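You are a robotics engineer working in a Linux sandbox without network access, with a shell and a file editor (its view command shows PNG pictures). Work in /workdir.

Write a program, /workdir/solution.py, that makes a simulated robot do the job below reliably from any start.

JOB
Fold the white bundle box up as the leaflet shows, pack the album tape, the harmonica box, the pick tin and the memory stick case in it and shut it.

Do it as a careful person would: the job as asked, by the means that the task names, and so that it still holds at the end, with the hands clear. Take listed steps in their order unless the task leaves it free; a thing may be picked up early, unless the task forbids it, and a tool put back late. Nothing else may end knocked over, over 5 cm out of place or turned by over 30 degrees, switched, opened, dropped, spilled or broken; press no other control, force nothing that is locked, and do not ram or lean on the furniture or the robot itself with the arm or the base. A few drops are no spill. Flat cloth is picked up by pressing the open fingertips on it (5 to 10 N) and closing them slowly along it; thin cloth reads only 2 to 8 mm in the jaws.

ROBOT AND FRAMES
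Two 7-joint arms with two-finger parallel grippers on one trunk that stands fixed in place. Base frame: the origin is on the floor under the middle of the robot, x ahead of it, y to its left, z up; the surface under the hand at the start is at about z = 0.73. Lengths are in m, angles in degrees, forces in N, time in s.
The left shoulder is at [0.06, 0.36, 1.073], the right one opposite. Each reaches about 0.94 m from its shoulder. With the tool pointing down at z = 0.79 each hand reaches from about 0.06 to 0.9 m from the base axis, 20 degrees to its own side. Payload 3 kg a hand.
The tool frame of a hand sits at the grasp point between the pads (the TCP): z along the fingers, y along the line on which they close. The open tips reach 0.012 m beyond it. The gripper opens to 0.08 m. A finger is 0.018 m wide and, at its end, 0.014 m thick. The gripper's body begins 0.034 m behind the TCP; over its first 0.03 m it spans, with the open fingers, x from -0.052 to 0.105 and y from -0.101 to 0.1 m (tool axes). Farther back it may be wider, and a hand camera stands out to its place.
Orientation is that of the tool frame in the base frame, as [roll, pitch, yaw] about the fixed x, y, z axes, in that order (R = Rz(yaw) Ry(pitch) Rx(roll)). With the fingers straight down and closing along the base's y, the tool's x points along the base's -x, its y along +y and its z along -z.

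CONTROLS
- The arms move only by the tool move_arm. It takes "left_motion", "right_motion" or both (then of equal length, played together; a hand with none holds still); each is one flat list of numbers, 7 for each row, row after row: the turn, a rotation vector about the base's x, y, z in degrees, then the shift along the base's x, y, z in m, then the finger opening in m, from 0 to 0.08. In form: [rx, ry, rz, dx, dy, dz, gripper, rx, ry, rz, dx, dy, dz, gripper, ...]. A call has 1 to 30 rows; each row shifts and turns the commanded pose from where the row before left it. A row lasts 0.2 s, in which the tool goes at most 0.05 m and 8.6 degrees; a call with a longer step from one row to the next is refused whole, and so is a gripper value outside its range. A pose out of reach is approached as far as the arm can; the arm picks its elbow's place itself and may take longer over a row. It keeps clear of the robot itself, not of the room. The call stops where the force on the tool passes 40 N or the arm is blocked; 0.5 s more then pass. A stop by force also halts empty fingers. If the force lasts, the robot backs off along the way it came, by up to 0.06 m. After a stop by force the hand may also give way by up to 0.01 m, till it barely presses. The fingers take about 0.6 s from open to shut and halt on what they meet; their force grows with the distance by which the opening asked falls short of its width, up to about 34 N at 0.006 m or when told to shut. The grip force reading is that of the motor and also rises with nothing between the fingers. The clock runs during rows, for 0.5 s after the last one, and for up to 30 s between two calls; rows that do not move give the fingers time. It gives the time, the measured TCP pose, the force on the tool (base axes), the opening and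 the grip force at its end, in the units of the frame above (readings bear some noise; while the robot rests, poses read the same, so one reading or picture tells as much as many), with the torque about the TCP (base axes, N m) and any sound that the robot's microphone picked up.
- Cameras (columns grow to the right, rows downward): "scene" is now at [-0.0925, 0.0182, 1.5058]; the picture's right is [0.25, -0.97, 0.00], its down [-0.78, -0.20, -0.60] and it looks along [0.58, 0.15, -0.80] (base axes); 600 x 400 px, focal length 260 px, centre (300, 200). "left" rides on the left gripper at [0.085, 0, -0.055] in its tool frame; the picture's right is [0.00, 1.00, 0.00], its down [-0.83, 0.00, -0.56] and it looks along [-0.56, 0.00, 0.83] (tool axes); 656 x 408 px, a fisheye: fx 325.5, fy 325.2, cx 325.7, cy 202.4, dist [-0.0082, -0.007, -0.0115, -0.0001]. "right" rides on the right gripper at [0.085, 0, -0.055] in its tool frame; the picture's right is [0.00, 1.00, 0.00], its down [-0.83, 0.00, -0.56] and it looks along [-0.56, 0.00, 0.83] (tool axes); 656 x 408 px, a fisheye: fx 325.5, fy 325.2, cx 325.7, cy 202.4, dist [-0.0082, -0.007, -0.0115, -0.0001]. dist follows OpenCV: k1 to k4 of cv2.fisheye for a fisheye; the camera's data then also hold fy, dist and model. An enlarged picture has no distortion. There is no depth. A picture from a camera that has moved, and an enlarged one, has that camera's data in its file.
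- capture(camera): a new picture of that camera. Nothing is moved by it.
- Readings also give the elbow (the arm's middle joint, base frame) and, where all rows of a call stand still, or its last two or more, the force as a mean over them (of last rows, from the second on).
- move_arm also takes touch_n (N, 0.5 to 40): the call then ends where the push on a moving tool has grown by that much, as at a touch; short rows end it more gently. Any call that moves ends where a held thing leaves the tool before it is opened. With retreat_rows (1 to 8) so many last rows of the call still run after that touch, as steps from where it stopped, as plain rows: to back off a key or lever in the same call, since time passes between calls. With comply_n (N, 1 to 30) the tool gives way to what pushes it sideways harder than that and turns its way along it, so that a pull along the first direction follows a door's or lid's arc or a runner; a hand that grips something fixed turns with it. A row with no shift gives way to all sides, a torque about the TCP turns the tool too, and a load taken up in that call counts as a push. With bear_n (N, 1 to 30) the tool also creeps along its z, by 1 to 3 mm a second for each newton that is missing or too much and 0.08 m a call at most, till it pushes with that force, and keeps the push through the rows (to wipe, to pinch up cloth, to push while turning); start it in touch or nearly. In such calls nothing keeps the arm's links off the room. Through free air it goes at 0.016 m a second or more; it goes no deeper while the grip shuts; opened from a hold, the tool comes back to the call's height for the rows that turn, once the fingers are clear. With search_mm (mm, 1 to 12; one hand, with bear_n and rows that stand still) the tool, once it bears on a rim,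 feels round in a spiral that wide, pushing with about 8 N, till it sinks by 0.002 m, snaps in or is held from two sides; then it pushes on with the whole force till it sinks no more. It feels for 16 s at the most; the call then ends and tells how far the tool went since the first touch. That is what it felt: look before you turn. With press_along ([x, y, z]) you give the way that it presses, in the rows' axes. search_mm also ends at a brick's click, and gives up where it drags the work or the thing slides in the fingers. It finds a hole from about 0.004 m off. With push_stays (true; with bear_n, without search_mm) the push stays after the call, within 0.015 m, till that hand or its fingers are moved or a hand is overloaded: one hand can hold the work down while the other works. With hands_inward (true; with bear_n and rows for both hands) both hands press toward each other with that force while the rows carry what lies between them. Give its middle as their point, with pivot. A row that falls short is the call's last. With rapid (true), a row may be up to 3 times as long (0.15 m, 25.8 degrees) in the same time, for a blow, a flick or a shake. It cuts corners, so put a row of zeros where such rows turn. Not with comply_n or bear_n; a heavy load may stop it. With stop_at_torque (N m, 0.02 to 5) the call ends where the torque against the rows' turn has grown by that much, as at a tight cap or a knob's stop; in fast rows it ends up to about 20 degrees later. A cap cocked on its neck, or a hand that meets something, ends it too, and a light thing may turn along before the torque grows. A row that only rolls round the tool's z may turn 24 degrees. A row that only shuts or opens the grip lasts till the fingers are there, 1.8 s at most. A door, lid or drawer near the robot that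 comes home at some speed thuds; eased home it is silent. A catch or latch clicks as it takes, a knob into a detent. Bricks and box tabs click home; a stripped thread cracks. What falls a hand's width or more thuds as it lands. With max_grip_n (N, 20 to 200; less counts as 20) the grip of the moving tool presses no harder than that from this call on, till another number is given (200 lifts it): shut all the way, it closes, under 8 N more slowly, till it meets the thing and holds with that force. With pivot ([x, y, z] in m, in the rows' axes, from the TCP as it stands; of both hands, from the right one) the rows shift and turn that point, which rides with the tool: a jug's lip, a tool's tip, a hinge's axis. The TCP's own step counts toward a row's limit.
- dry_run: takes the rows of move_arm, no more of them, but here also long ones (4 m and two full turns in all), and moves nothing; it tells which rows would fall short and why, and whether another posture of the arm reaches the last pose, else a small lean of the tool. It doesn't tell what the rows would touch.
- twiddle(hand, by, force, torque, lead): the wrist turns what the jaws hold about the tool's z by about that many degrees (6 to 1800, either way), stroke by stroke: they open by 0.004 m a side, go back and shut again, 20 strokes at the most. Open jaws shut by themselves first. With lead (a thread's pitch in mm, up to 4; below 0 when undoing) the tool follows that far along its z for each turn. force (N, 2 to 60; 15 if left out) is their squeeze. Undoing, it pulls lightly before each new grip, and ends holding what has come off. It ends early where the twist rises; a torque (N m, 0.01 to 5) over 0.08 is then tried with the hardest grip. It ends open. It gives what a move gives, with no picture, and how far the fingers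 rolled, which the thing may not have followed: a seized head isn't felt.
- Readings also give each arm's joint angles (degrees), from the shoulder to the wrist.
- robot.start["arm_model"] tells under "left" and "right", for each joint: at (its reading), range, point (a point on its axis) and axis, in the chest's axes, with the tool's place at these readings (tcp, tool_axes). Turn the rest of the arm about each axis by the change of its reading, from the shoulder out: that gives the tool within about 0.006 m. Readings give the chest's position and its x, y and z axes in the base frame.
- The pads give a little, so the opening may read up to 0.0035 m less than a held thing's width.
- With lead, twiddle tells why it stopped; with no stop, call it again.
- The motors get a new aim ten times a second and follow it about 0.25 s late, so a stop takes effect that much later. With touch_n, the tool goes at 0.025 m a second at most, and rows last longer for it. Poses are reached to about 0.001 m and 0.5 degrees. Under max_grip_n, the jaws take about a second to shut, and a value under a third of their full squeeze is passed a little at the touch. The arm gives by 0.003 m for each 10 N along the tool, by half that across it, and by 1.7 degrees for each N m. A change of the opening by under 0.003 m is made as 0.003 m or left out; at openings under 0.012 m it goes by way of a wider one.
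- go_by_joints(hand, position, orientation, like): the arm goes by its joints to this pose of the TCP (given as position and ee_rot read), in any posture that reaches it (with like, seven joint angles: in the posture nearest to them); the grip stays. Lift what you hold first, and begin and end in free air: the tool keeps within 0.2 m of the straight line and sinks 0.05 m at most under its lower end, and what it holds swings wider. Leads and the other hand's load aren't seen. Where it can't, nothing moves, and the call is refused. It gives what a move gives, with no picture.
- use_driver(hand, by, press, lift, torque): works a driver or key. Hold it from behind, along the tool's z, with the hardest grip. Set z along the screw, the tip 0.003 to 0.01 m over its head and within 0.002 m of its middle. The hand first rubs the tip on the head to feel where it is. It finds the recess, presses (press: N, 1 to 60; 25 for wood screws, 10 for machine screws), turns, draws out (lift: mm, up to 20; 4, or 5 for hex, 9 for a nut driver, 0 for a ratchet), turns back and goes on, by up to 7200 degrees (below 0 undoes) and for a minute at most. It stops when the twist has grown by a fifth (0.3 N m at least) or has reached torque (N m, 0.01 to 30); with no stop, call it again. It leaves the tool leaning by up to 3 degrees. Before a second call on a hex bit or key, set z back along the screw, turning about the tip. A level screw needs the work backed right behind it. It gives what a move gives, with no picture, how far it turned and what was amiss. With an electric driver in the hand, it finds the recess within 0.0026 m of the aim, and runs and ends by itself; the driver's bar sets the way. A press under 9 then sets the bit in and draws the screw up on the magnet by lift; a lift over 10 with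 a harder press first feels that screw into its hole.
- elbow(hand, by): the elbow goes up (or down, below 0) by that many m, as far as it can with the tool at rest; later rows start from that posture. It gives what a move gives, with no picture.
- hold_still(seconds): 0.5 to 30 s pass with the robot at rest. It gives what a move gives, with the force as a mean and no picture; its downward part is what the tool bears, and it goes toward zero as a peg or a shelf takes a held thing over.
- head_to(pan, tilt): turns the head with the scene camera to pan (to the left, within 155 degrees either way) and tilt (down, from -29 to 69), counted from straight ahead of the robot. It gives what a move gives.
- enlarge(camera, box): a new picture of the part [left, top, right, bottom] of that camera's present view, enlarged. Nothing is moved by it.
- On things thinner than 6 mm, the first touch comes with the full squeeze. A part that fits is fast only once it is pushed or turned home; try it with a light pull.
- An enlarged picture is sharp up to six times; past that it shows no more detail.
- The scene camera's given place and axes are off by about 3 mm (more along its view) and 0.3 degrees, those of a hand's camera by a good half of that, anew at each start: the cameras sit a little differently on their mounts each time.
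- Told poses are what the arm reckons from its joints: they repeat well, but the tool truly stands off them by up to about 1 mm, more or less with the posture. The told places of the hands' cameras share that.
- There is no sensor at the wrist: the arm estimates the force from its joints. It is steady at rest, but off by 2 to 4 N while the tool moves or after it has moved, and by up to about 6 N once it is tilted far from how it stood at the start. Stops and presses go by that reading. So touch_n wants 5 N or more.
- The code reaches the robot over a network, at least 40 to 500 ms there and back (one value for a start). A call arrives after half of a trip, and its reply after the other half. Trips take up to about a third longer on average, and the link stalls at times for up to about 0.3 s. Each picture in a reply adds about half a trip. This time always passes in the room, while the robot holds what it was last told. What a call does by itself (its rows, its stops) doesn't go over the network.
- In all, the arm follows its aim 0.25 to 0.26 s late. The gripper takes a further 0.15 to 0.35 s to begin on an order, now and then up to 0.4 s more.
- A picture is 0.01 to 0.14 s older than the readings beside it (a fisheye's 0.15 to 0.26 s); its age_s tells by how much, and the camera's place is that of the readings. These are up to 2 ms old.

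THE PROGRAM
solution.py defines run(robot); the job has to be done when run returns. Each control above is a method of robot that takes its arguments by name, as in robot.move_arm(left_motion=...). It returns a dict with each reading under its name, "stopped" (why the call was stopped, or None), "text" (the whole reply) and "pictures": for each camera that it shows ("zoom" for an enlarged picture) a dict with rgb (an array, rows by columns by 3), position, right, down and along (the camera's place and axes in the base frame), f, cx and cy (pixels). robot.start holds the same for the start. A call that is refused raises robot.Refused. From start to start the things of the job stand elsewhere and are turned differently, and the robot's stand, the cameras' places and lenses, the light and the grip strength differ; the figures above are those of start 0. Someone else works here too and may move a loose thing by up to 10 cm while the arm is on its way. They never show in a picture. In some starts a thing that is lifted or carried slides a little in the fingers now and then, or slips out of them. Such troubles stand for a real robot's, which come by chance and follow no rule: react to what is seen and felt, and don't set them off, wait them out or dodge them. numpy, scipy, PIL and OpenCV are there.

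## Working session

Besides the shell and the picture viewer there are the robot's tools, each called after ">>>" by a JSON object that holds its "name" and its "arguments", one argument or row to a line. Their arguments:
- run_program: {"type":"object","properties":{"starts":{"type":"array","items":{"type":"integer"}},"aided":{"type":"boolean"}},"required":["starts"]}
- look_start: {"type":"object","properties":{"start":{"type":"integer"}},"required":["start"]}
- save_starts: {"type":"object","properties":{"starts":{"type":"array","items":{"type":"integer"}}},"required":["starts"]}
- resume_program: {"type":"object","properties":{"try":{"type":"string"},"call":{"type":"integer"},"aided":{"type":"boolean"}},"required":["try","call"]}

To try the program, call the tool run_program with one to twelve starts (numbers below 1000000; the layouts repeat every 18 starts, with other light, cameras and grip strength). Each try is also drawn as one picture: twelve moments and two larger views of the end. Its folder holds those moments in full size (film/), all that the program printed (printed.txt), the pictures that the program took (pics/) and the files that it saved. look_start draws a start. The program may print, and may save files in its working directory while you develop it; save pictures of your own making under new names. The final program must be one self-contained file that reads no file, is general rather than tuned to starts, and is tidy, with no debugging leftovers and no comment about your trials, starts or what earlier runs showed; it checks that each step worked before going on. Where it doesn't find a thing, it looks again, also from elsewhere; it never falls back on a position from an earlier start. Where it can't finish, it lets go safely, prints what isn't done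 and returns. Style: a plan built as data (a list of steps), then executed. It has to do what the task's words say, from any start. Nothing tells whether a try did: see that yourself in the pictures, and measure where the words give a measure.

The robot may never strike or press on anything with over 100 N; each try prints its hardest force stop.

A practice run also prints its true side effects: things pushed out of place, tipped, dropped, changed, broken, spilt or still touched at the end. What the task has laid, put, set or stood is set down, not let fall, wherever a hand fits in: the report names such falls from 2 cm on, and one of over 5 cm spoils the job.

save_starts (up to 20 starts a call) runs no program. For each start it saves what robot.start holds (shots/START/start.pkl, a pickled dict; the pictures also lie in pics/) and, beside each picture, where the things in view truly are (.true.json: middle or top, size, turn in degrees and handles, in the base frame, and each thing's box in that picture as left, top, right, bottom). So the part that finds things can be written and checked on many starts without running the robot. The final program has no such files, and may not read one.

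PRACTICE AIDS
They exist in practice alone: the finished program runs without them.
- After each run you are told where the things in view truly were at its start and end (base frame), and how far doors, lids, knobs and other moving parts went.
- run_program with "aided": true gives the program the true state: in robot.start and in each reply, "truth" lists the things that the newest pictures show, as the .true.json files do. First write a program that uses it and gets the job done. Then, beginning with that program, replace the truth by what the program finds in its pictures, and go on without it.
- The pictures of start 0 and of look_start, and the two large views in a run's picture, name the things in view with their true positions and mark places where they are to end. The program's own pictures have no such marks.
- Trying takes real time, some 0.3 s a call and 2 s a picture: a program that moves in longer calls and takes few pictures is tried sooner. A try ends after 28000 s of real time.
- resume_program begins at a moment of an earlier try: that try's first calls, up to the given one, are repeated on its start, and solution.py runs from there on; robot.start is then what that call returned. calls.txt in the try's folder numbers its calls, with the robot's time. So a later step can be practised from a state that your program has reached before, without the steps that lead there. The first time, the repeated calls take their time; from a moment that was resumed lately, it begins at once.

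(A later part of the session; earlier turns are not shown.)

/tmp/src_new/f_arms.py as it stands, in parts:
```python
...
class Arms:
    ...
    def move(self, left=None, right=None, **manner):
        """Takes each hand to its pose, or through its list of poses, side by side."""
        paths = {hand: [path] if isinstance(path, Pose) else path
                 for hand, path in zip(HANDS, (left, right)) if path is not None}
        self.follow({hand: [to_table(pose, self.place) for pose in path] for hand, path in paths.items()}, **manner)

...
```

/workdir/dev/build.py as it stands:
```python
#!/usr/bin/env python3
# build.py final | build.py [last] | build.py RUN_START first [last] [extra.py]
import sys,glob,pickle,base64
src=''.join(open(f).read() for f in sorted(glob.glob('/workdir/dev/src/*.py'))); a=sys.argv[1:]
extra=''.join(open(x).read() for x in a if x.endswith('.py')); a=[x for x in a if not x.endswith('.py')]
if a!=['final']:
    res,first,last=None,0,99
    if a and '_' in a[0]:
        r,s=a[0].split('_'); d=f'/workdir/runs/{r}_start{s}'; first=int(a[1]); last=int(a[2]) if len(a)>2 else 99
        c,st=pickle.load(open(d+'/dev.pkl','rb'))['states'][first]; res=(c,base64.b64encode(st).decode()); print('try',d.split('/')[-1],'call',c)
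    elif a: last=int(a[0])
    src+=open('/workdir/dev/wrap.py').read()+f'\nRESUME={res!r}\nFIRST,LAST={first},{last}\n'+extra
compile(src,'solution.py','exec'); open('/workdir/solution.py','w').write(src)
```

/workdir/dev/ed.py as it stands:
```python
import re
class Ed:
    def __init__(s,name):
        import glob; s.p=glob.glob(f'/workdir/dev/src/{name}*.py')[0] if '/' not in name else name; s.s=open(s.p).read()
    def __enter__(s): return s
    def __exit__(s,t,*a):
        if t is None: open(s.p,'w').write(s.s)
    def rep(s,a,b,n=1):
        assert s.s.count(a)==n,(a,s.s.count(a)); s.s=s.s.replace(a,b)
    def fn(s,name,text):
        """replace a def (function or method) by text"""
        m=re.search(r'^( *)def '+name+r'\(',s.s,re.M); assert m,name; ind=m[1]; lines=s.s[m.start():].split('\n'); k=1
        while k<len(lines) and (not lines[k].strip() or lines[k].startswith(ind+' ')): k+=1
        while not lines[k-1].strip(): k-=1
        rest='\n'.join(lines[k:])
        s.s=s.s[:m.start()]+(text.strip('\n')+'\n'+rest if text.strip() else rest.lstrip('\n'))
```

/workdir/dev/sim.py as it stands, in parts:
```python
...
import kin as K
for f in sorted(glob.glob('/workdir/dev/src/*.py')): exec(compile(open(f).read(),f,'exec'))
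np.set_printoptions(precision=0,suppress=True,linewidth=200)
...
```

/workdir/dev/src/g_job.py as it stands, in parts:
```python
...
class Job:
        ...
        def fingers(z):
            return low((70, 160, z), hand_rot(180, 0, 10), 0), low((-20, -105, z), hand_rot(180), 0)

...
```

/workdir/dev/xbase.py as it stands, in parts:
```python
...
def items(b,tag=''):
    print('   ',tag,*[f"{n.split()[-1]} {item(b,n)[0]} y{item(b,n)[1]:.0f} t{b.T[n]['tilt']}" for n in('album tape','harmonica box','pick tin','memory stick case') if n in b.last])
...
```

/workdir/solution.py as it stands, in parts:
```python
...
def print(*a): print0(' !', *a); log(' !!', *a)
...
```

```bash
cd /workdir/dev; python3 - <<'E'
from ed import Ed
with Ed('g_') as e:
    e.rep("self.arms.move(*fingers(-1), step=4)","self.arms.move(*fingers(-1), step=2)")
E
sed -n 341,445p src/g_job.py
```

```text
    def fold_ear(self, side, end):
        hand, top, rise = ("left", 168, 62) if end == BACK else ("right", 164, 95)
        name = f"{SIDE_NAME[side]} {'back' if end == BACK else 'front'} ear"
        self.arms.move(**{hand: [at_ear(side, end, 0, 60, 17), at_ear(side, end, 0, 0, 17)]})
        self.arms.move(**{hand: [at_ear(side, end, angle) for angle in (*range(0, 141, 20), top)]}, step=9, hold=5)
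        self.arms.move(**{hand: [*(at_ear(side, end, angle) for angle in (140, 115, 90)),
                                 at_ear(side, end, 80, 13, 6), at_ear(side, end, 80, 55, 12),
                                 at_ear(side, end, 80, rise, -15)]}, step=25)
        self.look([hand, "scene"], {name: 87, f"{SIDE_NAME[side]} side": 66 if end == BACK else 90})

    def hold_sides(self):
        """Lays the left gripper's body on the back ears, which holds both sides upright and the box down."""
        def prop(u, z):
            return low((u, -45, z), OVER_FRONT, 0, y=-FINGER)

        arms = self.arms
        arms.move([palm(20, 110, 5), palm(20, 72, 5)])
        arms.move([palm(20, 67, 5), palm(10, 62, 5), palm(0, 56, 5), palm(-1, 52, 5)], step=4)
        arms.move(right=[low((0, -50, 8), OVER_FRONT, 80), low((0, -45, 85), OVER_FRONT, 60),
                         prop(-138, 85), prop(-138, 38)])
        arms.move(right=prop(-108, 42), step=7)
        arms.move([palm(-1, 50, 2.5), palm(-1, 43, 0, 30)], [prop(-108, 42), prop(-120, 42)], step=3, spin=1.5)
        arms.move(right=[prop(-125, 90), low((-30, -130, 110), OVER_FRONT, 36)])
        self.look(["right", "scene"], {"far side": 90, "near side": 90})
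        require(self.shows({"far side": 83, "near side": 83}), "the sides are not upright")

    def raise_front(self):
        arms = self.arms
        arms.move(right=[trailing(-205, 90, 80, 3), trailing(-203, 8, 80, 3)])
        arms.move(right=[trailing(v, z, 80, 3) for v, z in (
            (-200, -0.5), (-188, -0.5), (-186, 12), (-179.5, 24), (-170, 33))], step=3, hold=1)
        arms.move(right=[trailing(-186, 24, 80, 3), trailing(-200, 10, 80, 8), trailing(-200, 2.5, 80, 10)], step=6)
        arms.move(right=[trailing(*spot) for spot in (
            (-190, 3, 80, 12), (-186, 8, 80, 20), (-181, 18, 80, 25), (-172, 32, 80, 28), (-155, 48, 80, 28),
            (-130, 62, 70, 20), (-108, 68, 45, 10))], step=4, spin=4, hold=2)
        arms.move(right=[trailing(-150, 75, 45, 10), trailing(-170, 100, 30, 10), leading(-180, 100, 0, 10, FINGER)])
        self.look(["right", "scene"], {"front": 31, "inner": 17})

    def fold_front_over(self):
        """Pushes the front wall upright and its inner half down, till the tabs meet the floor."""
        arms = self.arms
        arms.clicks = 0
        arms.move(right=leading(-180, 55, 0, 15, FINGER))
        arms.move(right=[leading(*spot, FINGER) for spot in (
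            (-150, 60, 0, 18), (-122, 68, 0, 20), (-95, 75, 20, 20))], step=8)
        arms.move(right=[leading(*spot, FINGER) for spot in ((-78, 76, 30, 20), (-66, 73, 30, 20), (-55.5, 66, 30, 20))]
                  + [leading(*spot) for spot in (
                      (-56, 55, 38, 15), (-46, 49, 46, 10), (-36, 42, 56, 5), (-39.7, 26.7, 52, 0), (-47.8, 17, 44, -2),
                      (-56, 10.5, 36, -4), (-64, 10, 27, -5))], step=4, spin=5, hold=2)
        require(arms.pose("right").opening < 32, "the inner wall is not down")

    def lock_tabs(self):
        """Squeezes the double wall. Rolling the hand lifts the tabs over the floor; the palm then seats them."""
        def squeeze(lean, by=10.0, z=12):
            opening = arms.pose("right").opening
            arms.move(right=trailing(-88.5, z, opening, lean)._replace(opening=opening - by), step=2, spin=2.5, hold=2)

        arms = self.arms
        for lean in (-3, 5, 12, 20, 12, 5, 0) * 7:
            squeeze(lean)
            if lean == 0 and not arms.clicks:
                squeeze(0, -1.5, 10)
                squeeze(0, -1, -4 if arms.pose("right").opening < 13 else 8)
            if arms.clicks:
                break
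        require(arms.clicks, "the tabs do not click home")
        for by, z in ((10, 12), (-1.5, 10), (-1, -3)):
            squeeze(0, by, z)
        arms.wait(4)
        arms.move(right=[leading(-76, 12, 14, 0), leading(-68, 12, 30, 0), leading(-68, 90, 30, 0)], step=15)
        arms.move([palm(-1, 58, 0, 30), palm(0, 170, 0, 30)])
        arms.move(low((60, 160, 150), OVER_BACK, 30), side_grip(130, 30))
        self.box.update(top=88, inner=92)
        self.look(CAMERAS, {"front": 90})

    def go_to_wings(self):
        self.arms.move(low((110, 180, 170), OVER_BACK, 30), side_grip(130, 30))
        self.slide_box("wings")

    # -------- flap and back wall

    def go_to_packing(self):
        self.arms.move(low((130, 260, 160), hand_rot(180), 30), side_grip(130, 30))
        self.look(CAMERAS)
        self.slide_box("pack")

    def fold_flap(self):
        def pinch(swing, bend=113, opening=0, back=0):
            v, z = lid_end(swing, 214 - 3 * min(1, swing / 50))
            return flap_pad(v + (43 + back) * cos(bend), z + (43 + back) * sin(bend), 90 - bend, opening)

        arms = self.arms
        arms.swing("left", flap_pad(340, 110, 20, 80), 0)
        self.look(CAMERAS)
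        arms.move([flap_pad(373, 60, 35, 80), flap_pad(373, 22, 35, 80)])
        arms.move(right=side_grip(40, 0, 6), spin=1.5, hold=1)
        arms.move(flap_pad(343, 22, 35, 80), step=10)
        arms.move(right=[side_grip(40, 0), side_grip(36, 0)], step=2, spin=1.5)
        arms.move([flap_pad(300 + 43 * cos(bend), z + 43 * sin(bend), lean, opening) for bend, z, lean, opening in (
            (0, 22, 35, 30), (20, 16, 32, 16), (45, 8, 26, 8), (70, 1, 20, 0), (90, 1, 0, 0), (113, 1, -23, 0))],
            step=5, spin=4, hold=2)
        arms.move([pinch(swing) for swing in (10, 25, 42, 58)], step=14, hold=10)
        arms.move([pinch(35), pinch(24, 100), pinch(24, 100, 20), pinch(24, 95, 40, 35), lifter(345, 120, 25)], step=18)
        self.look(["left", "scene"], {"back": 12, "lid": 5, "flap": 58})
        require(self.lid_reach()[0] > 8, "the lid does not stand off the table")
```

```bash
cd /workdir/dev; cat src/b_box.py src/c_vision.py
```

```text
# ---------------------------------------------------------------- the box

CARD = 3.0
FAR, NEAR = 1, -1
SIDE_NAME = {FAR: "far", NEAR: "near"}


class Panel:
    """A convex piece of the flat blank. Its outline starts with its hinge to the parent."""

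    def __init__(self, parent, outline, creases=()):
        self.parent = parent
        corners = np.c_[np.array(outline, float), np.full(len(outline), CARD / 2)]
        edges = np.roll(corners, -1, 0) - corners
        outward = unit(np.cross(edges, [0, 0, 1]))
        outward *= np.sign(dot(outward, corners - corners.mean(0)))[:, None]
        self.hinge, self.axis = corners[0], np.cross([0, 0, 1], outward[0])
        self.normals = np.vstack([outward, [0, 0, 1], [0, 0, -1]])
        self.offsets = np.r_[dot(outward, corners), CARD, 0]
        marks = []
        for i, edge in enumerate(edges):
            count = int(np.linalg.norm(edge) // 8)
            marks += [(corners[i] + edge * (k + 0.5) / count, unit(edge), outward[i],
                       i > 0 and i not in creases) for k in range(count)]
        self.marks, self.along, self.outward, self.cut = map(np.array, zip(*marks))


def band(v0, half0, v1, half1):
    return [(-half0, v0), (half0, v0), (half1, v1), (-half1, v1)]


def make_panels():
    panels = {
        "floor": Panel(None, band(-86.5, 106.5, 86.5, 106.5), (1, 2, 3)),
        "front": Panel("floor", band(-86.5, 106.5, -137.4, 106.5), (2,)),
        "top": Panel("front", band(-137.4, 104, -144.5, 104), (2,)),
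        "inner": Panel("top", band(-144.5, 103.5, -193.2, 100.5)),
        "back": Panel("floor", band(86.5, 106.5, 137.5, 106.5), (2,)),
        "lid": Panel("back", band(137.5, 102, 300.5, 102), (1, 2, 3)),
        "flap": Panel("lid", band(300.5, 97, 343.5, 85)),
    }
    side = np.array([(106.5, -83.3), (106.5, 83.3), (157.5, 83.3), (157.5, -83.3)])
    ear = np.array([(109.5, 83.3), (155.5, 83.3), (155.5, 123), (145.5, 142.5), (109.5, 142.5)])
    wing = np.array([(102, 144), (102, 293), (144.5, 283), (144.5, 200), (137, 170), (120, 147)])
    for sign, name in SIDE_NAME.items():
        panels[f"{name} side"] = Panel("floor", side * (sign, 1), (1, 3))
        panels[f"{name} back ear"] = Panel(f"{name} side", ear * (sign, 1))
        panels[f"{name} front ear"] = Panel(f"{name} side", ear * (sign, -1))
        panels[f"{name} wing"] = Panel("lid", wing * (sign, 1))
    return panels


PANELS = make_panels()


def placed_panels(state):
    """Turn and shift of each panel, for a state that holds x, y, yaw and the creases' angles."""
    placed = {None: (turn("z", state["yaw"]).as_matrix(), np.array([state["x"], state["y"], 0]))}
    for name, panel in PANELS.items():
        rot, shift = placed[panel.parent]
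        fold = cv2.Rodrigues(panel.axis * np.radians(state.get(name, 0.0)))[0]
        placed[name] = (rot @ fold, shift + rot @ (panel.hinge - fold @ panel.hinge))
    return placed


def edge_marks(placed):
    """Points along all panels' edges, with the directions along, outward and up from the card."""
    parts = []
    for name, panel in PANELS.items():
        rot, shift = placed[name]
        parts.append((panel.marks @ rot.T + shift, panel.along @ rot.T, panel.outward @ rot.T,
                      np.tile(rot[:, 2], (len(panel.marks), 1)), panel.cut))
    return [np.concatenate(part) for part in zip(*parts)]


def first_hits(placed, eye, points):
    """Where the rays from the eye first meet the box; 1 is at the points, inf is nowhere."""
    first = np.full(len(points), np.inf)
    for name, panel in PANELS.items():
        rot, shift = placed[name]
        normals = panel.normals @ rot.T
        rate = (points - eye) @ normals.T + 1e-9
        reach = (panel.offsets - normals @ (eye - shift)) / rate
        enter = np.where(rate < 0, reach, 0).max(1)
        leave = np.where(rate > 0, reach, np.inf).min(1)
        first = np.where(enter < leave, np.minimum(first, enter), first)
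    return first


# ---------------------------------------------------------------- seeing

CAMERAS = ("scene", "left", "right")
MOUNT = ("right", "down", "along", "pitch", "pan", "roll")


def mount_spreads(cameras):
    """How far each camera may sit off its told place, in shift and turn."""
    return {(camera, key): spread * (1 if camera == "scene" else 0.6)
            for camera in cameras for key, spread in zip(MOUNT, (3, 3, 5, 0.3, 0.3, 0.3))}


class Picture:
    """A white-balanced picture with its camera. A state may correct the camera's mount."""

    def __init__(self, camera, data, white=None):
        self.camera, self.data = camera, data
        rgb = np.asarray(data["rgb"], np.float32)
        if white is None:
            darkest, brightest = rgb.min(2), rgb.max(2)
            usable = (brightest < 250) & (darkest > 0.55 * brightest)
            white = rgb[usable & (darkest >= np.percentile(darkest[usable], 85))].mean(0)
        self.white, self.rgb = white, rgb * np.float32(200 / white)

    def hide_fingers(self, opening):
        """Blacks out the part of a hand camera's picture that the fingers take up."""
        outline = np.array([(0, 282), (58, 282), (140, 410), (0, 410)]) + (1.4 * opening - 2, 0)
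        for sign in (1, -1):
            cv2.fillConvexPoly(self.rgb, np.int32(outline * (sign, 1) + (self.data["cx"], 0)), 0)

    def mount(self, state):
        error = np.array([state.get((self.camera, key), 0.0) for key in MOUNT])
        axes = np.array([self.data[key] for key in MOUNT[:3]])
        eye = 1000 * np.array(self.data["position"]) - (0, 0, TABLE_Z) + error[:3] @ axes
        return eye, cv2.Rodrigues(np.radians(error[3:]))[0] @ axes

    def pixels(self, points, state):
        eye, axes = self.mount(state)
        local, data = (points - eye) @ axes.T, self.data
        if data.get("model") == "fisheye":
            radius = np.hypot(local[..., 0], local[..., 1]) + 1e-9
            angle = np.minimum(np.arctan2(radius, local[..., 2]), 1.3)
            scale = angle * np.polyval([*data["dist"][::-1], 1], angle ** 2) / radius
        else:
            scale = 1 / np.maximum(local[..., 2], 1e-3)
        focal = np.array([data["f"], data.get("fy", data["f"])])
        return local[..., :2] * scale[..., None] * focal + (data["cx"] - 0.5, data["cy"] - 0.5)

    def colours(self, pixels):
        """Colours at the pixels; black outside the picture."""
        flat = pixels.astype(np.float32).reshape(len(pixels), -1, 2)
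        return cv2.remap(self.rgb, flat, None, cv2.INTER_LINEAR).reshape(*pixels.shape[:-1], 3)


def greenness(rgb):
    return (rgb[..., 1] - np.maximum(rgb[..., 0], rgb[..., 2] - 4)) / (rgb.sum(-1) + 20)


def brownness(rgb):
    return (rgb[..., 0] - rgb[..., 2]) / (rgb.sum(-1) + 20)


def is_table(rgb):
    return greenness(rgb) > 0.04


def is_card(rgb):
    return (rgb.min(-1) > 100) & (np.ptp(rgb, axis=-1) < 0.2 * rgb.max(-1))


def visible_marks(picture, state):
    """The marks that lie on the box's outline and those on cut edges that face the camera.

    Gives for each its number, its offset across the card and the way out of the box or edge.
    """
    placed = placed_panels(state)
    points, along, outward, up, cut = edge_marks(placed)
    eye = picture.mount(state)[0]
    view = unit(points - eye)
    across = unit(np.cross(along, view))
    outline = []
    for face in (1, -1):
        out = across * np.sign(dot(across, outward + face * up))[:, None]
        rim = points + face * up * CARD / 2
        index = np.flatnonzero(dot(view, outward) * dot(view, face * up) < 0)
        for gap in (1.5, 6):
            index = index[np.isinf(first_hits(placed, eye, rim[index] + gap * out[index]))]
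        outline.append((index, np.full(len(index), face * CARD / 2), out[index]))
    index = np.flatnonzero(cut & (dot(view, outward) < -0.5))
    index = index[first_hits(placed, eye, points[index] + outward[index]) > 1]
    return [np.concatenate(part) for part in zip(*outline)], (index, np.zeros(len(index)), across[index])


def mark_places(marks, index, offset):
    return marks[0][index] + offset[:, None] * marks[3][index]


def find_outline(profiles, _, allowed):
    """The step from card to table on each profile, and whether there is a clear one."""
    green = ndimage.uniform_filter1d(np.clip(greenness(profiles), 0, 0.09), 4, axis=1)
    inner, outer = np.roll(green, 2, 1), np.roll(green, -3, 1)
    lit = np.roll(profiles.min(2), 3, 1) > 45
    step = (outer - inner) * allowed * lit * (inner < 0.04) * (outer > 0.04)
    rows, best = np.arange(len(profiles))[:, None], step.argmax(1)
    window = np.clip(best[:, None] + np.arange(-4, 4), 0, profiles.shape[1] - 1)
    red = profiles[rows, window, 0]
    contrast = red[:, 1] - red[:, -1]
    share = np.clip((red - red[:, -1:]) / np.maximum(contrast, 1)[:, None], 0, 1)
    share[:, 0] = 1
    place = np.where(contrast > 30, window[:, 0] - 0.5 + share.sum(1), best)
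    return place, step.max(1) > 0.03


def find_cut_edge(profiles, widths, allowed):
    """The middle of the brown strip on each profile, and whether there is a clear one."""
    brown = ndimage.gaussian_filter1d(np.clip(brownness(profiles), 0, 0.25), 0.8, axis=1)
    rows, steps = np.arange(len(profiles))[:, None], np.arange(profiles.shape[1])

    def beside(share, more):
        distance = np.rint(widths * share + more).astype(int)[:, None]
        return [brown[rows, np.clip(steps + way * distance, 0, steps[-1])] for way in (1, -1)]

    ridge = ((brown + sum(beside(0.3, 0))) / 3 - np.maximum(*beside(0.5, 2.5))) * allowed
    best = ridge.argmax(1)
    weight = np.maximum(ridge - 0.5 * ridge.max(1, keepdims=True), 0) * (abs(steps - best[:, None]) < 7)
    return (weight @ steps) / (weight.sum(1) + 1e-9), (ridge.max(1) > 0.035) & (widths > 2)


Edges = namedtuple("Edges", "picture index offset normal pixel scale")
PLACE_SPREADS = {"x": 10, "y": 10, "yaw": 3}


class Fit(namedtuple("Fit", "state doubt agreeing conflicting")):
    """A state, how uncertain its fitted entries are, and how many edge points agree or conflict with it."""

    @property
    def merit(self):
        return self.agreeing - 2 * self.conflicting

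    @property
    def convincing(self):
        return self.agreeing > 70 and self.conflicting <= 12


def measure_edges(picture, state, reach):
    """Looks for the box's edges within reach (mm) of where the state puts them."""
    marks, found = edge_marks(placed_panels(state)), []
    steps = np.arange(-48, 49)
    for (index, offset, out), finder in zip(visible_marks(picture, state), (find_outline, find_cut_edge)):
        if not len(index):
            continue
        points = mark_places(marks, index, offset)
        pixel = picture.pixels(points, state)
        along, across, thick = (picture.pixels(points + way, state) - pixel
                                for way in (marks[1][index], out, CARD * marks[3][index]))
        normal = unit(along[:, ::-1] * (1, -1))
        normal *= np.sign(dot(normal, across))[:, None]
        scale = dot(normal, across)
        line = pixel[:, None] + steps[:, None] * normal[:, None]
        colours = np.array([picture.colours(line + k * along[:, None]) for k in np.arange(-3, 3.1, 0.75)])
        inside = ndimage.minimum_filter1d(colours.sum(3).min(0), 9, axis=1) > 12
        allowed = inside & (abs(steps) <= np.clip(reach * scale, 3, 40)[:, None])
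        place, clear = finder(colours.mean(0), abs(dot(normal, thick)), allowed)
        pixel = pixel + (place + steps[0])[:, None] * normal
        found.append(Edges(picture, *(a[clear] for a in (index, offset, normal, pixel, scale))))
    return found


def conflicts(picture, state):
    """How many points just inside the box's outline show the table or the room's floor instead of card."""
    index, offset, out = visible_marks(picture, state)[0]
    points = mark_places(edge_marks(placed_panels(state)), index, offset) - 4 * out
    colours = picture.colours(picture.pixels(points, state)) if len(index) else np.zeros((0, 3))
    return (is_table(colours) | (brownness(colours) > 0.27)).sum()


def fit_box(pictures, guess, spreads, reach=12):
    """Fits the state's entries named in spreads to the pictures."""
    keys, prior = list(spreads), np.array(list(spreads.values()), float)
    start = np.array([guess.get(key, 0.0) for key in keys])
    values = start.copy()

    def misses(values, found):
        state = {**guess, **dict(zip(keys, values))}
        marks = edge_marks(placed_panels(state))
        return np.concatenate([[]] + [
            dot(e.picture.pixels(mark_places(marks, e.index, e.offset), state) - e.pixel, e.normal)
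            / (0.5 + 0.3 * e.scale) for e in found])

    for near in np.geomspace(reach, 2, 5):
        state = {**guess, **dict(zip(keys, values))}
        found = [edges for picture in pictures for edges in measure_edges(picture, state, near)]
        miss = misses(values, found)
        slopes = np.array([(misses(values + 0.01 * step, found) - miss) / 0.01 for step in np.eye(len(keys))]).T
        change = np.zeros(len(keys))
        for width in np.geomspace(2 * near, near / 2, 8):
            weights = 0.25 / (1 + ((miss + slopes @ change) / width) ** 2) ** 2
            information = slopes.T * weights @ slopes + np.diag(prior ** -2)
            change = -np.linalg.solve(information, slopes.T @ (weights * miss) + (values - start) / prior ** 2)
        values = values + change
    state, doubt = {**guess, **dict(zip(keys, values))}, np.diag(np.linalg.inv(information)) ** 0.5
    return Fit(state, dict(zip(keys, doubt)), (abs(miss + slopes @ change) < 1.2).sum(),
               sum(conflicts(picture, state) for picture in pictures))


def fit_creases(pictures, guess, creases, afresh=False):
    """Fits the box's place and these creases. Other angles are tried where the guessed ones lead nowhere."""
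    spreads = {**PLACE_SPREADS, **dict.fromkeys(creases, 15)}
    fit = fit_box(pictures, guess, spreads)
    for name in [*creases] * (2 if afresh else 1):
        if afresh or fit.doubt[name] > 3 or fit.conflicting > 12 or abs(fit.state[name] - guess[name]) > 15:
            for angle in range(0, 101, 20):
                other = fit_box(pictures, {**fit.state, name: angle}, spreads)
                if other.merit > fit.merit + 10 and other.doubt[name] < 2.5:
                    fit = other
    return fit


GRID = 4.0
GRID_X, GRID_Y = np.arange(100, 1000, GRID), np.arange(-600, 1000, GRID)


def top_view(picture, state):
    """The picture laid on the table's plane, with x down the rows and y along them."""
    x, y = np.meshgrid(GRID_X, GRID_Y, indexing="ij")
    return picture.colours(picture.pixels(np.dstack([x, y, 0 * x]), state))


def search_box(picture, guess, span, yaws):
    """Searches round the guess for the place where card lies inside the outline and table outside."""
    view, (index, offset, out) = top_view(picture, guess), visible_marks(picture, guess)[0]
    eye, middle = picture.mount(guess)[0], np.array([guess["x"], guess["y"]])
    points = mark_places(edge_marks(placed_panels(guess)), index, offset)[::2]
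    shifts = np.stack(np.meshgrid(*[np.arange(-span, span + 1, 8)] * 2), -1).reshape(-1, 1, 2)
    masks, best, place = ((-7, is_card(view)), (7, is_table(view))), 0, guess
    for yaw in yaws if len(points) else ():
        score = 0
        for gap, mask in masks:
            ray = points + gap * out[::2] - eye
            shadow = (eye - ray * eye[2] / ray[:, 2:])[:, :2] - middle
            places = shadow @ turn("z", yaw).as_matrix()[:2, :2].T + middle + shifts
            cells = np.clip(np.rint((places - (GRID_X[0], GRID_Y[0])) / GRID), 0, np.array(mask.shape) - 1)
            score = score + mask[tuple(cells.astype(int).transpose(2, 0, 1))] / 2
        score = (score ** 2).mean(1)
        if score.max() > best:
            x, y = middle + shifts[score.argmax(), 0]
            best, place = score.max(), {**guess, "x": x, "y": y, "yaw": guess["yaw"] + yaw}
    return place


def seek_box(pictures, guess, span, turn_span, spreads):
    """Searches one picture after the other for a box that may lie far from the guess."""
    fits = []
    for picture in pictures:
        rough = search_box(picture, guess, span, np.arange(-turn_span, turn_span + 1, 4))
        fits.append(fit_box(pictures, search_box(picture, rough, 24, (-3, 0, 3)), spreads, 20))
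        if fits[-1].convincing:
            break
    return max(fits, key=lambda fit: fit.merit)
```

```bash
cd /workdir/dev; cat src/d_table.py src/e_goods.py
```

```text
Table = namedtuple("Table", "edge leaflet board")


def survey_table(picture, state):
    """Finds the free part of the table round the flat blank.

    Gives the x of the near edge, the x of the leaflet's foot and the y at which the board of goods ends.
    """
    x, y = np.meshgrid(GRID_X, GRID_Y, indexing="ij")
    eye = picture.mount(state)[0]
    blank = np.isfinite(first_hits(placed_panels(state), eye, np.c_[x.ravel(), y.ravel(), 0 * x.ravel()]))
    blank = ndimage.binary_dilation(blank.reshape(x.shape), iterations=2)
    green = ndimage.binary_opening(is_table(top_view(picture, state)), iterations=2)
    labels = ndimage.label(green | blank)[0]
    top = green & (labels == labels[blank][0])
    xs, ys = GRID_X[top.sum(1) > 25], GRID_Y[top.sum(0) > 15]
    if not len(xs) or not len(ys):
        raise Trouble("the table is not seen")
    taken = ndimage.binary_opening(~green & ~blank & (x > xs[0]) & (y > ys[0]), iterations=3)
    ahead = taken & (x > state["x"] + 100) & (abs(y - state["y"] - 50) < 150)
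    leaflet = x[ahead].min(initial=GRID_X[-1])
    beside = taken & (x < leaflet - 20) & (y < state["y"] - 80)
    return Table(xs[0], leaflet, y[beside].max(initial=ys[0]))


# ---------------------------------------------------------------- the goods

FELT = 9.0        # height of the board on which the goods stand
FINGER_ROW = 272  # below this row a hand's camera sees the fingers

# Faces are the widths and heights with which a thing can rest; u, v and camera tell how it is packed.
Good = namedtuple("Good", "name length faces hue u v camera")
TAPE = Good("album tape", 109, ((17, 69), (69, 17)), (245, 35), -33, -18, 180)
HARMONICA = Good("harmonica box", 108, ((34, 24), (24, 34)), (47, 8), -33, 54, 180)
TIN = Good("pick tin", 50, ((50, 18),), (355, 14), 57, 44, 213)
CASE = Good("memory stick case", 70, ((38, 17),), (179, 16), 60, -25, 270)
GOODS = (TAPE, HARMONICA, TIN, CASE)
Found = namedtuple("Found", "x y yaw floor width height")


def corners(good, found):
    angles = np.arange(0, 360, 20)
    outline = np.c_[cos(angles), sin(angles)] if good is TIN else np.array([(1, 1), (1, -1), (-1, -1), (-1, 1)])
    points = [np.c_[outline * (good.length / 2, found.width / 2), np.full(len(outline), z)] for z in (0, found.height)]
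    return turn("z", found.yaw).apply(np.vstack(points)) + (found.x, found.y, found.floor)


def filled(points, shape):
    """A mask of the points' convex hull; they are given as column and row."""
    hull = cv2.convexHull(np.rint(16 * np.clip(points, -5000, 5000)).astype(np.int32))
    return cv2.fillConvexPoly(np.zeros(shape, np.uint8), hull, 255, cv2.LINE_AA, 4).astype(np.float32) / 255


def has_hue(hue, middle, span):
    return abs((hue - middle + 180) % 360 - 180) < span


def likeness(picture, good):
    """How much each pixel speaks for the thing. Glare and white print do so a little."""
    rgb = cv2.GaussianBlur(picture.rgb, (0, 0), 0.8)
    hue, saturation, value = cv2.split(cv2.cvtColor(rgb, cv2.COLOR_RGB2HSV))

    def tinted(middle, span, least):
        return has_hue(hue, middle, span) * np.clip((saturation - least) / 0.08, 0, 1) * (value > 8)

    glare = 0.25 * ((value > 140) & (saturation < 0.25))
    if good is not TAPE:
        return np.maximum(tinted(*good.hue, 0.2), glare)
    felt = has_hue(hue, 215, 15) & (abs(saturation - 0.2) < 0.1) & (value > 40)
    felt_saturation, felt_value = np.median([saturation[felt], value[felt]], 1) if felt.sum() > 500 else (0.2, 90)
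    dark = np.clip((0.65 - value / felt_value) / 0.15, 0, 1) * (value > 8) * ~is_table(rgb) * (1 - tinted(25, 20, 0.45))
    if picture.camera != "scene":
        dark[FINGER_ROW:] /= 2
    return np.max([tinted(*good.hue, felt_saturation + 0.03), dark, 0.7 * tinted(335, 35, 0.4), glare], 0)


def edge_field(rgb):
    """Two channels that tell the direction of each pixel's edge, however faint it is."""
    across, down = (cv2.Sobel(np.log(rgb + 10), -1, *order) for order in ((1, 0), (0, 1)))
    field = ((across + 1j * down) ** 2).sum(2)
    return np.dstack([field.real, field.imag]) / (abs(field) + 0.1)[..., None]


def template(shadow, half, margin):
    """What likeness and edge_field should show of a thing whose corners lie at these cells."""
    inside = filled(shadow, (2 * half + 1,) * 2)
    around = cv2.dilate(inside, np.ones((2 * margin + 1,) * 2)) - inside
    lines = np.zeros((*inside.shape, 2), np.float32)
    for points in (shadow, shadow[len(shadow) // 2:]):
        rim = cv2.convexHull(np.rint(16 * points).astype(np.int32))[:, 0]
        for start, end in zip(rim, np.roll(rim, 1, 0)):
            twice = 2 * np.arctan2(*(end - start)[::-1])
            cv2.line(lines, start.tolist(), end.tolist(), (-np.cos(twice), -np.sin(twice)), shift=4)
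    return np.dstack([inside / max(inside.sum(), 1) - 0.6 * around / max(around.sum(), 1),
                      lines / max(lines.any(2).sum(), 1)]).astype(np.float32)


def fit_good(picture, state, good, guess, span, others=(), faces=None, stay=0.0):
    """Slides the thing's silhouette over the picture, within span of the guess, which is favoured by stay.

    Gives the best score and place.
    """
    evidence, eye = likeness(picture, good), picture.mount(state)[0]
    for other in others:
        evidence *= 1 - filled(picture.pixels(corners(*other), state), evidence.shape)
    layers = np.dstack([evidence, picture.rgb]).astype(np.float32)

    def best_match(found, reach, cell, turns):
        half = int(100 / cell)
        steps = cell * np.arange(-half - reach // cell, half + reach // cell + 1)
        x, y = np.meshgrid(found.x + steps, found.y + steps)
        top = found.floor + found.height
        pixels = picture.pixels(np.dstack([x, y, np.full_like(x, top)]), state)
        plane, matches = cv2.remap(layers, pixels.astype(np.float32), None, cv2.INTER_LINEAR), []
        plane = np.dstack([plane[..., 0], edge_field(plane[..., 1:])]).astype(np.float32)
        for yaw in found.yaw + (turns if good is not TIN else np.zeros(1)):
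            rays = corners(good, found._replace(yaw=yaw)) - eye
            shadow = (eye + rays * (top - eye[2]) / rays[:, 2:])[:, :2] - (found.x, found.y)
            scores = cv2.matchTemplate(plane, template(shadow / cell + half, half, 6 // cell), cv2.TM_CCORR)
            scores += stay * (np.hypot(x - guess.x, y - guess.y) < 3)[half:-half, half:-half]
            row, column = np.add(np.unravel_index(scores.argmax(), scores.shape), half)
            matches.append((scores.max(), found._replace(x=x[row, column], y=y[row, column], yaw=yaw)))
        return max(matches)

    fits = []
    for rank, (width, height) in enumerate(faces or good.faces):
        found = guess._replace(width=width, height=height)
        for search in ((span, 3, np.arange(-90, 90, 6)), (30, 2, np.arange(-12, 13, 2)), (20, 1, np.arange(-4, 5))):
            score, found = best_match(found, *search)
        fits.append((score - 0.08 * rank, found))
    return max(fits)


def near_end(picture, state, good, middle, heading):
    """How far a thing held over the box reaches from the middle of its underside, along the heading."""
    reach = np.arange(good.length / 2 - 28, 86)
    lines = [turn("z", heading).apply(np.c_[reach, 0 * reach + aside, 0 * reach]) for aside in (0, -30, 30)]
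    colours = picture.colours(picture.pixels(middle + np.array(lines), state))
    hue, saturation, value = cv2.split(cv2.cvtColor(colours, cv2.COLOR_RGB2HSV))
    if good is TAPE:
        seen = value[0] < 0.55 * value[1:].min(0)
    else:
        seen = has_hue(hue[0], good.hue[0], 2 * good.hue[1]) & (saturation[0] > (0.55 if good is HARMONICA else 0.25))
    return reach[np.cumsum(seen - 0.4).argmax()]
```

```bash
cd /workdir/dev; python3 build.py final; cp ../solution.py final_v2.py; rm -rf src_v2; cp -r src src_v2; python3 -m pyflakes ../solution.py 2>&1 | head; python3 -m pycodestyle --max-line-length=120 ../solution.py 2>&1 | head; awk 'length>120' ../solution.py | wc -l; python3 - <<'E'
import re,ast,collections
s=open('/workdir/solution.py').read()
print('triple blanks',len(re.findall(r'\n\n\n\n',s)), 'lines',s.count('\n'))
t=ast.parse(s); names=collections.Counter(re.findall(r'[A-Za-z_]\w*',s))
print([n for n,c in names.items() if c==1 and (n.isupper() or re.search(r'(def|class) '+n+r'\b',s))])
E
grep -n "^# ----" -B3 -A2 ../solution.py | head -60
```

```text
python3.13: No module named pyflakes
python3.13: No module named pycodestyle
0
triple blanks 1 lines 1523
['LINE_AA', 'TM_CCORR', 'ZY']
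45-    return (a * b).sum(-1)
46-
47-
48:# ---------------------------------------------------------------- the box
49-
50-CARD = 3.0
--
134-    return first
135-
136-
137:# ---------------------------------------------------------------- seeing
138-
139-CAMERAS = ("scene", "left", "right")
--
421-    return Table(xs[0], leaflet, y[beside].max(initial=ys[0]))
422-
423-
424:# ---------------------------------------------------------------- the goods
425-
426-FELT = 9.0        # height of the board on which the goods stand
--
542-    return reach[np.cumsum(seen - 0.4).argmax()]
543-
544-
545:# ---------------------------------------------------------------- the arms
546-
547-HANDS = ("left", "right")
--
731-        self.follow({hand: [goal]})
732-
733-
734:# ---------------------------------------------------------------- the job
735-
736-HAND_AT = {FAR: "left", NEAR: "right"}
--
1430-        self.look(CAMERAS, {name: self.box.get(name, 0) for name in creases}, afresh=True)
1431-
1432-
1433:# ---------------------------------------------------------------- the plan
1434-
1435-# A goal names creases and the least angles that they have to show. A step or stage is skipped where
```

```bash
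cd /workdir/dev; python3 - <<'E'
import glob,re
for f in sorted(glob.glob('src/*.py')):
    s=open(f).read()
    for m in re.finditer(r'\n\n\n\n',s): print(f,s[:m.start()].count('\n'),repr(s[m.start()-60:m.end()+40]))
    print(f,repr(s[:6]),repr(s[-6:]))
E
```

```text
src/a_head.py '"""Fol' '(-1)\n\n'
src/b_box.py '\n# ---' 'irst\n\n'
src/c_vision.py '\n# ---' 'rit)\n\n'
src/d_table.py '\n\nTabl' '[0]))\n'
src/e_goods.py '\n\n# --' 'ax()]\n'
src/f_arms.py '\n\n# --' 'al]})\n'
src/g_job.py '\n\n# --' 'True)\n'
src/h_plan.py '\n\n# --' 'ut.")\n'
```

```bash
cd /workdir/dev; python3 - <<'E'
s=open('src/d_table.py').read(); open('src/d_table.py','w').write(s[1:])
E
python3 build.py final; cp ../solution.py final_v2.py; rm -rf src_v2; cp -r src src_v2; python3 -c "
import re;s=open('/workdir/solution.py').read();print(len(re.findall(r'\n\n\n\n',s)))"
```

```text
0
```

>>> {"name": "run_program", "arguments": {
  "starts": [216,217,218,219,220,221,222,223,224,225,226,227],
  "aided": false
}}

```text
start 216: the program ran to its end; ended at 560 s after 329 calls; force stops 0; side effects: none; picture: runs/125_start216/film.png
truly, at the start (base frame, m): white bundle box middle [0.558, 0.235, 0.731], turned 19.0 degrees; album tape middle [0.609, -0.096, 0.773], turned -91.0 degrees; white bundle box inside top [0.558, 0.237, 0.733], turned 19.0 degrees; harmonica box middle [0.519, -0.093, 0.751], turned -91.0 degrees; pick tin middle [0.435, -0.041, 0.748], turned -91.0 degrees; memory stick case middle [0.433, -0.136, 0.747], turned -91.0 degrees; bundle goods board middle [0.514, -0.093, 0.742], turned -91.0 degrees; white bundle box front wall middle [0.595, 0.129, 0.731], turned to -0.0 degrees (shut 90.0, open 0.0); white bundle box right side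 middle [0.683, 0.278, 0.731], turned to 0.0 degrees (shut 90.0, open 0.0); white bundle box wall top middle [0.604, 0.101, 0.731], turned to -0.0 degrees (shut 90.0, open 0.0); white bundle box right front ear middle [0.719, 0.171, 0.731], turned to -0.0 degrees (shut 90.0, open 0.0); white bundle box inner wall middle [0.613, 0.075, 0.731], turned to -0.0 degrees (shut 90.0, open 0.0); box leaflet middle [0.872, 0.237, 0.863], turned -86.0 degrees; white bundle box back wall middle [0.522, 0.341, 0.731], turned to -0.0 degrees (shut 90.0, open 0.0); white bundle box left side middle [0.433, 0.192, 0.731], turned to 0.0 degrees (shut 90.0, open 0.0); white bundle box right back ear middle [0.647, 0.383, 0.731], turned to 0.0 degrees (shut 90.0, open 0.0)
truly, at the end (base frame, m): white bundle box middle [0.517, 0.122, 0.731], turned 5.0 degrees; album tape middle [0.524, 0.1, 0.741], turned -175.0 degrees; white bundle box inside top [0.517, 0.124, 0.733], turned 5.0 degrees; harmonica box middle [0.519, -0.093, 0.751], turned -91.0 degrees; pick tin middle [0.435, -0.041, 0.748], turned -91.0 degrees; memory stick case middle [0.433, -0.136, 0.747], turned -91.0 degrees; white bundle box lid flap middle [0.494, 0.386, 0.869], turned to 57.4 degrees (shut 90.0, open 0.0); white bundle box wall top middle [0.524, 0.039, 0.783], turned to 85.1 degrees (shut 90.0, open 0.0); white bundle box inner wall middle [0.524, 0.043, 0.758], turned to 94.1 degrees (shut 90.0, open 0.0); white bundle box right lid wing middle [0.599, 0.32, 0.82], turned to 97.9 degrees (shut 90.0, open 0.0); white bundle box front wall middle [0.524, 0.036, 0.757], turned to 89.5 degrees (shut 90.0, open 0.0); white bundle box right front ear middle [0.601, 0.046, 0.757], turned to 89.6 degrees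 (shut 90.0, open 0.0); white bundle box right side middle [0.623, 0.131, 0.757], turned to 89.4 degrees (shut 90.0, open 0.0); white bundle box left front ear middle [0.447, 0.032, 0.757], turned to 89.6 degrees (shut 90.0, open 0.0); white bundle box left side middle [0.411, 0.113, 0.757], turned to 90.0 degrees (shut 90.0, open 0.0); white bundle box lid middle [0.499, 0.32, 0.802], turned to 5.3 degrees (shut 90.0, open 0.0)
truly, parts that move: white bundle box front wall turns from 90 (shut) to 0 (open) degrees: -0 at the start, -0.1 to 91 on the way, 89.5 at the end; white bundle box right side turns from 90 (shut) to 0 (open) degrees: 0 at the start, 0 to 137.3 on the way, 89.4 at the end; white bundle box wall top turns from 90 (shut) to 0 (open) degrees: -0 at the start, -0 to 96.8 on the way, 85.1 at the end; white bundle box right front ear turns from 90 (shut) to 0 (open) degrees: -0 at the start, -4 to 172 on the way, 89.6 at the end; white bundle box inner wall turns from 90 (shut) to 0 (open) degrees: -0 at the start, -0 to 111.2 on the way, 94.1 at the end; white bundle box back wall turns from 90 (shut) to 0 (open) degrees: -0 at the start, -0.1 to 33.5 on the way, 29 at the end; white bundle box left side turns from 90 (shut) to 0 (open) degrees: 0 at the start, 0 to 143.4 on the way, 90 at the end; white bundle box right back ear turns from 90 (shut) to 0 (open) degrees: 0 at the start, -4.1 to 164 on the way, 86.8 at the end
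fold the flap: the lid does not stand off the table
pack the album tape: stopped in row 11 (right hand): the force on the tool changed by as much as was asked; the commanded pose now lies on the row's line, as far along as the tool got
pack the album tape: stopped in row 11 (right hand): the force on the tool changed by as much as was asked; the commanded pose now lies on the row's line, as far along as the tool got
pack the album tape: stopped in row 11 (right hand): the force on the tool changed by as much as was asked; the commanded pose now lies on the row's line, as far along as the tool got
pack the album tape: stopped in row 11 (right hand): the force on the tool changed by as much as was asked; the commanded pose now lies on the row's line, as far along as the tool got
Not done: pack the album tape; pack the harmonica box; pack the pick tin; pack the memory stick case; shut the lid

start 217: the program ran to its end; ended at 583 s after 345 calls; force stops 0; side effects: none; picture: runs/125_start217/film.png
truly, at the start (base frame, m): white bundle box middle [0.454, 0.217, 0.731], turned 16.0 degrees; album tape middle [0.547, -0.147, 0.773], turned -92.0 degrees; white bundle box inside top [0.453, 0.219, 0.733], turned 16.0 degrees; harmonica box middle [0.457, -0.144, 0.751], turned -92.0 degrees; pick tin middle [0.374, -0.091, 0.748], turned -92.0 degrees; memory stick case middle [0.371, -0.186, 0.747], turned -92.0 degrees; box leaflet middle [0.773, 0.246, 0.863], turned -92.0 degrees; white bundle box right back ear middle [0.549, 0.361, 0.731], turned to 0.0 degrees (shut 90.0, open 0.0); white bundle box right side middle [0.58, 0.254, 0.731], turned to 0.0 degrees (shut 90.0, open 0.0); white bundle box right lid wing middle [0.508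, 0.465, 0.731], turned to 0.0 degrees (shut 90.0, open 0.0); white bundle box back wall middle [0.422, 0.325, 0.731], turned to -0.0 degrees (shut 90.0, open 0.0); white bundle box right front ear middle [0.612, 0.146, 0.731], turned to -0.0 degrees (shut 90.0, open 0.0); bundle goods board middle [0.452, -0.143, 0.742], turned -92.0 degrees; white bundle box lid middle [0.392, 0.428, 0.731], turned to 0.0 degrees (shut 90.0, open 0.0); white bundle box front wall middle [0.485, 0.109, 0.731], turned to -0.0 degrees (shut 90.0, open 0.0); white bundle box wall top middle [0.493, 0.081, 0.731], turned to -0.0 degrees (shut 90.0, open 0.0)
truly, at the end (base frame, m): white bundle box middle [0.513, 0.072, 0.731], turned 4.0 degrees; white bundle box wall top middle [0.52, -0.012, 0.783], turned to 88.4 degrees (shut 90.0, open 0.0); white bundle box lid middle [0.512, 0.079, 0.78], turned to 94.1 degrees (shut 90.0, open 0.0); white bundle box back wall middle [0.506, 0.159, 0.757], turned to 87.7 degrees (shut 90.0, open 0.0); white bundle box front wall middle [0.52, -0.015, 0.757], turned to 89.4 degrees (shut 90.0, open 0.0); white bundle box inner wall middle [0.519, -0.008, 0.758], turned to 90.8 degrees (shut 90.0, open 0.0); white bundle box lid flap middle [0.519, -0.003, 0.756], turned to 85.6 degrees (shut 90.0, open 0.0); white bundle box left back ear middle [0.429, 0.149, 0.757], turned to 89.5 degrees (shut 90.0, open 0.0); bundle goods board middle [0.452, -0.143, 0.742], turned -92.0 degrees; white bundle box left front ear middle [0.443, -0.018, 0.757], turned to 89.6 degrees (shut 90.0, open 0.0); white bundle box left lid wing middle [0.413, 0.068, 0.76], turned to 94.6 degrees (shut 90.0, open 0.0); white bundle box left side middle [0.407, 0.063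, 0.757], turned to 89.9 degrees (shut 90.0, open 0.0); white bundle box right side middle [0.619, 0.08, 0.757], turned to 89.5 degrees (shut 90.0, open 0.0); box leaflet middle [0.773, 0.246, 0.863], turned -92.0 degrees
truly, parts that move: white bundle box right back ear turns from 90 (shut) to 0 (open) degrees: 0 at the start, -2.2 to 162.9 on the way, 89.6 at the end; white bundle box right side turns from 90 (shut) to 0 (open) degrees: 0 at the start, 0 to 135.9 on the way, 89.5 at the end; white bundle box right lid wing turns from 90 (shut) to 0 (open) degrees: 0 at the start, 0 to 167.3 on the way, 97.1 at the end; white bundle box back wall turns from 90 (shut) to 0 (open) degrees: -0 at the start, -0.1 to 90.5 on the way, 87.7 at the end; white bundle box right front ear turns from 90 (shut) to 0 (open) degrees: -0 at the start, -2.1 to 172 on the way, 89.6 at the end; white bundle box lid turns from 90 (shut) to 0 (open) degrees: 0 at the start, -0.7 to 94.1 on the way, 94.1 at the end; white bundle box front wall turns from 90 (shut) to 0 (open) degrees: -0 at the start, -0.1 to 91.1 on the way, 89.4 at the end; white bundle box wall top turns from 90 (shut) to 0 (open) degrees: -0 at the start, -0 to 96.7 on the way, 88.4 at the end
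The box is folded, packed and shut.

start 218: the program ran to its end; ended at 653 s after 345 calls; force stops 0; side effects: none; picture: runs/125_start218/film.png
truly, at the start (base frame, m): white bundle box middle [0.523, 0.122, 0.731], turned -2.0 degrees; album tape middle [0.591, -0.292, 0.773], turned -99.0 degrees; white bundle box inside top [0.523, 0.124, 0.733], turned -2.0 degrees; harmonica box middle [0.502, -0.277, 0.751], turned -99.0 degrees; pick tin middle [0.426, -0.214, 0.748], turned -99.0 degrees; memory stick case middle [0.411, -0.308, 0.747], turned -99.0 degrees; white bundle box front wall middle [0.519, 0.01, 0.731], turned to -0.0 degrees (shut 90.0, open 0.0); white bundle box wall top middle [0.518, -0.019, 0.731], turned to -0.0 degrees (shut 90.0, open 0.0); bundle goods board middle [0.497, -0.276, 0.742], turned -99.0 degrees; white bundle box inner wall middle [0.517, -0.048, 0.731], turned to -0.0 degrees (shut 90.0, open 0.0); white bundle box left front ear middle [0.387, 0.014, 0.731], turned to -0.0 degrees (shut 90.0, open 0.0); white bundle box left side middle [0.391, 0.127, 0.731], turned to 0.0 degrees (shut 90.0, open 0.0); white bundle box right front ear middle [0.651, 0.004, 0.731], turned to -0.0 degrees (shut 90.0, open 0.0); white bundle box right side middle [0.655, 0.117, 0.731], turned to 0.0 degrees (shut 90.0, open 0.0); white bundle box back wall middle [0.528, 0.234, 0.731], turned to -0.0 degrees (shut 90.0, open 0.0); white bundle box left back ear middle [0.396, 0.238, 0.731], turned to 0.0 degrees (shut 90.0, open 0.0)
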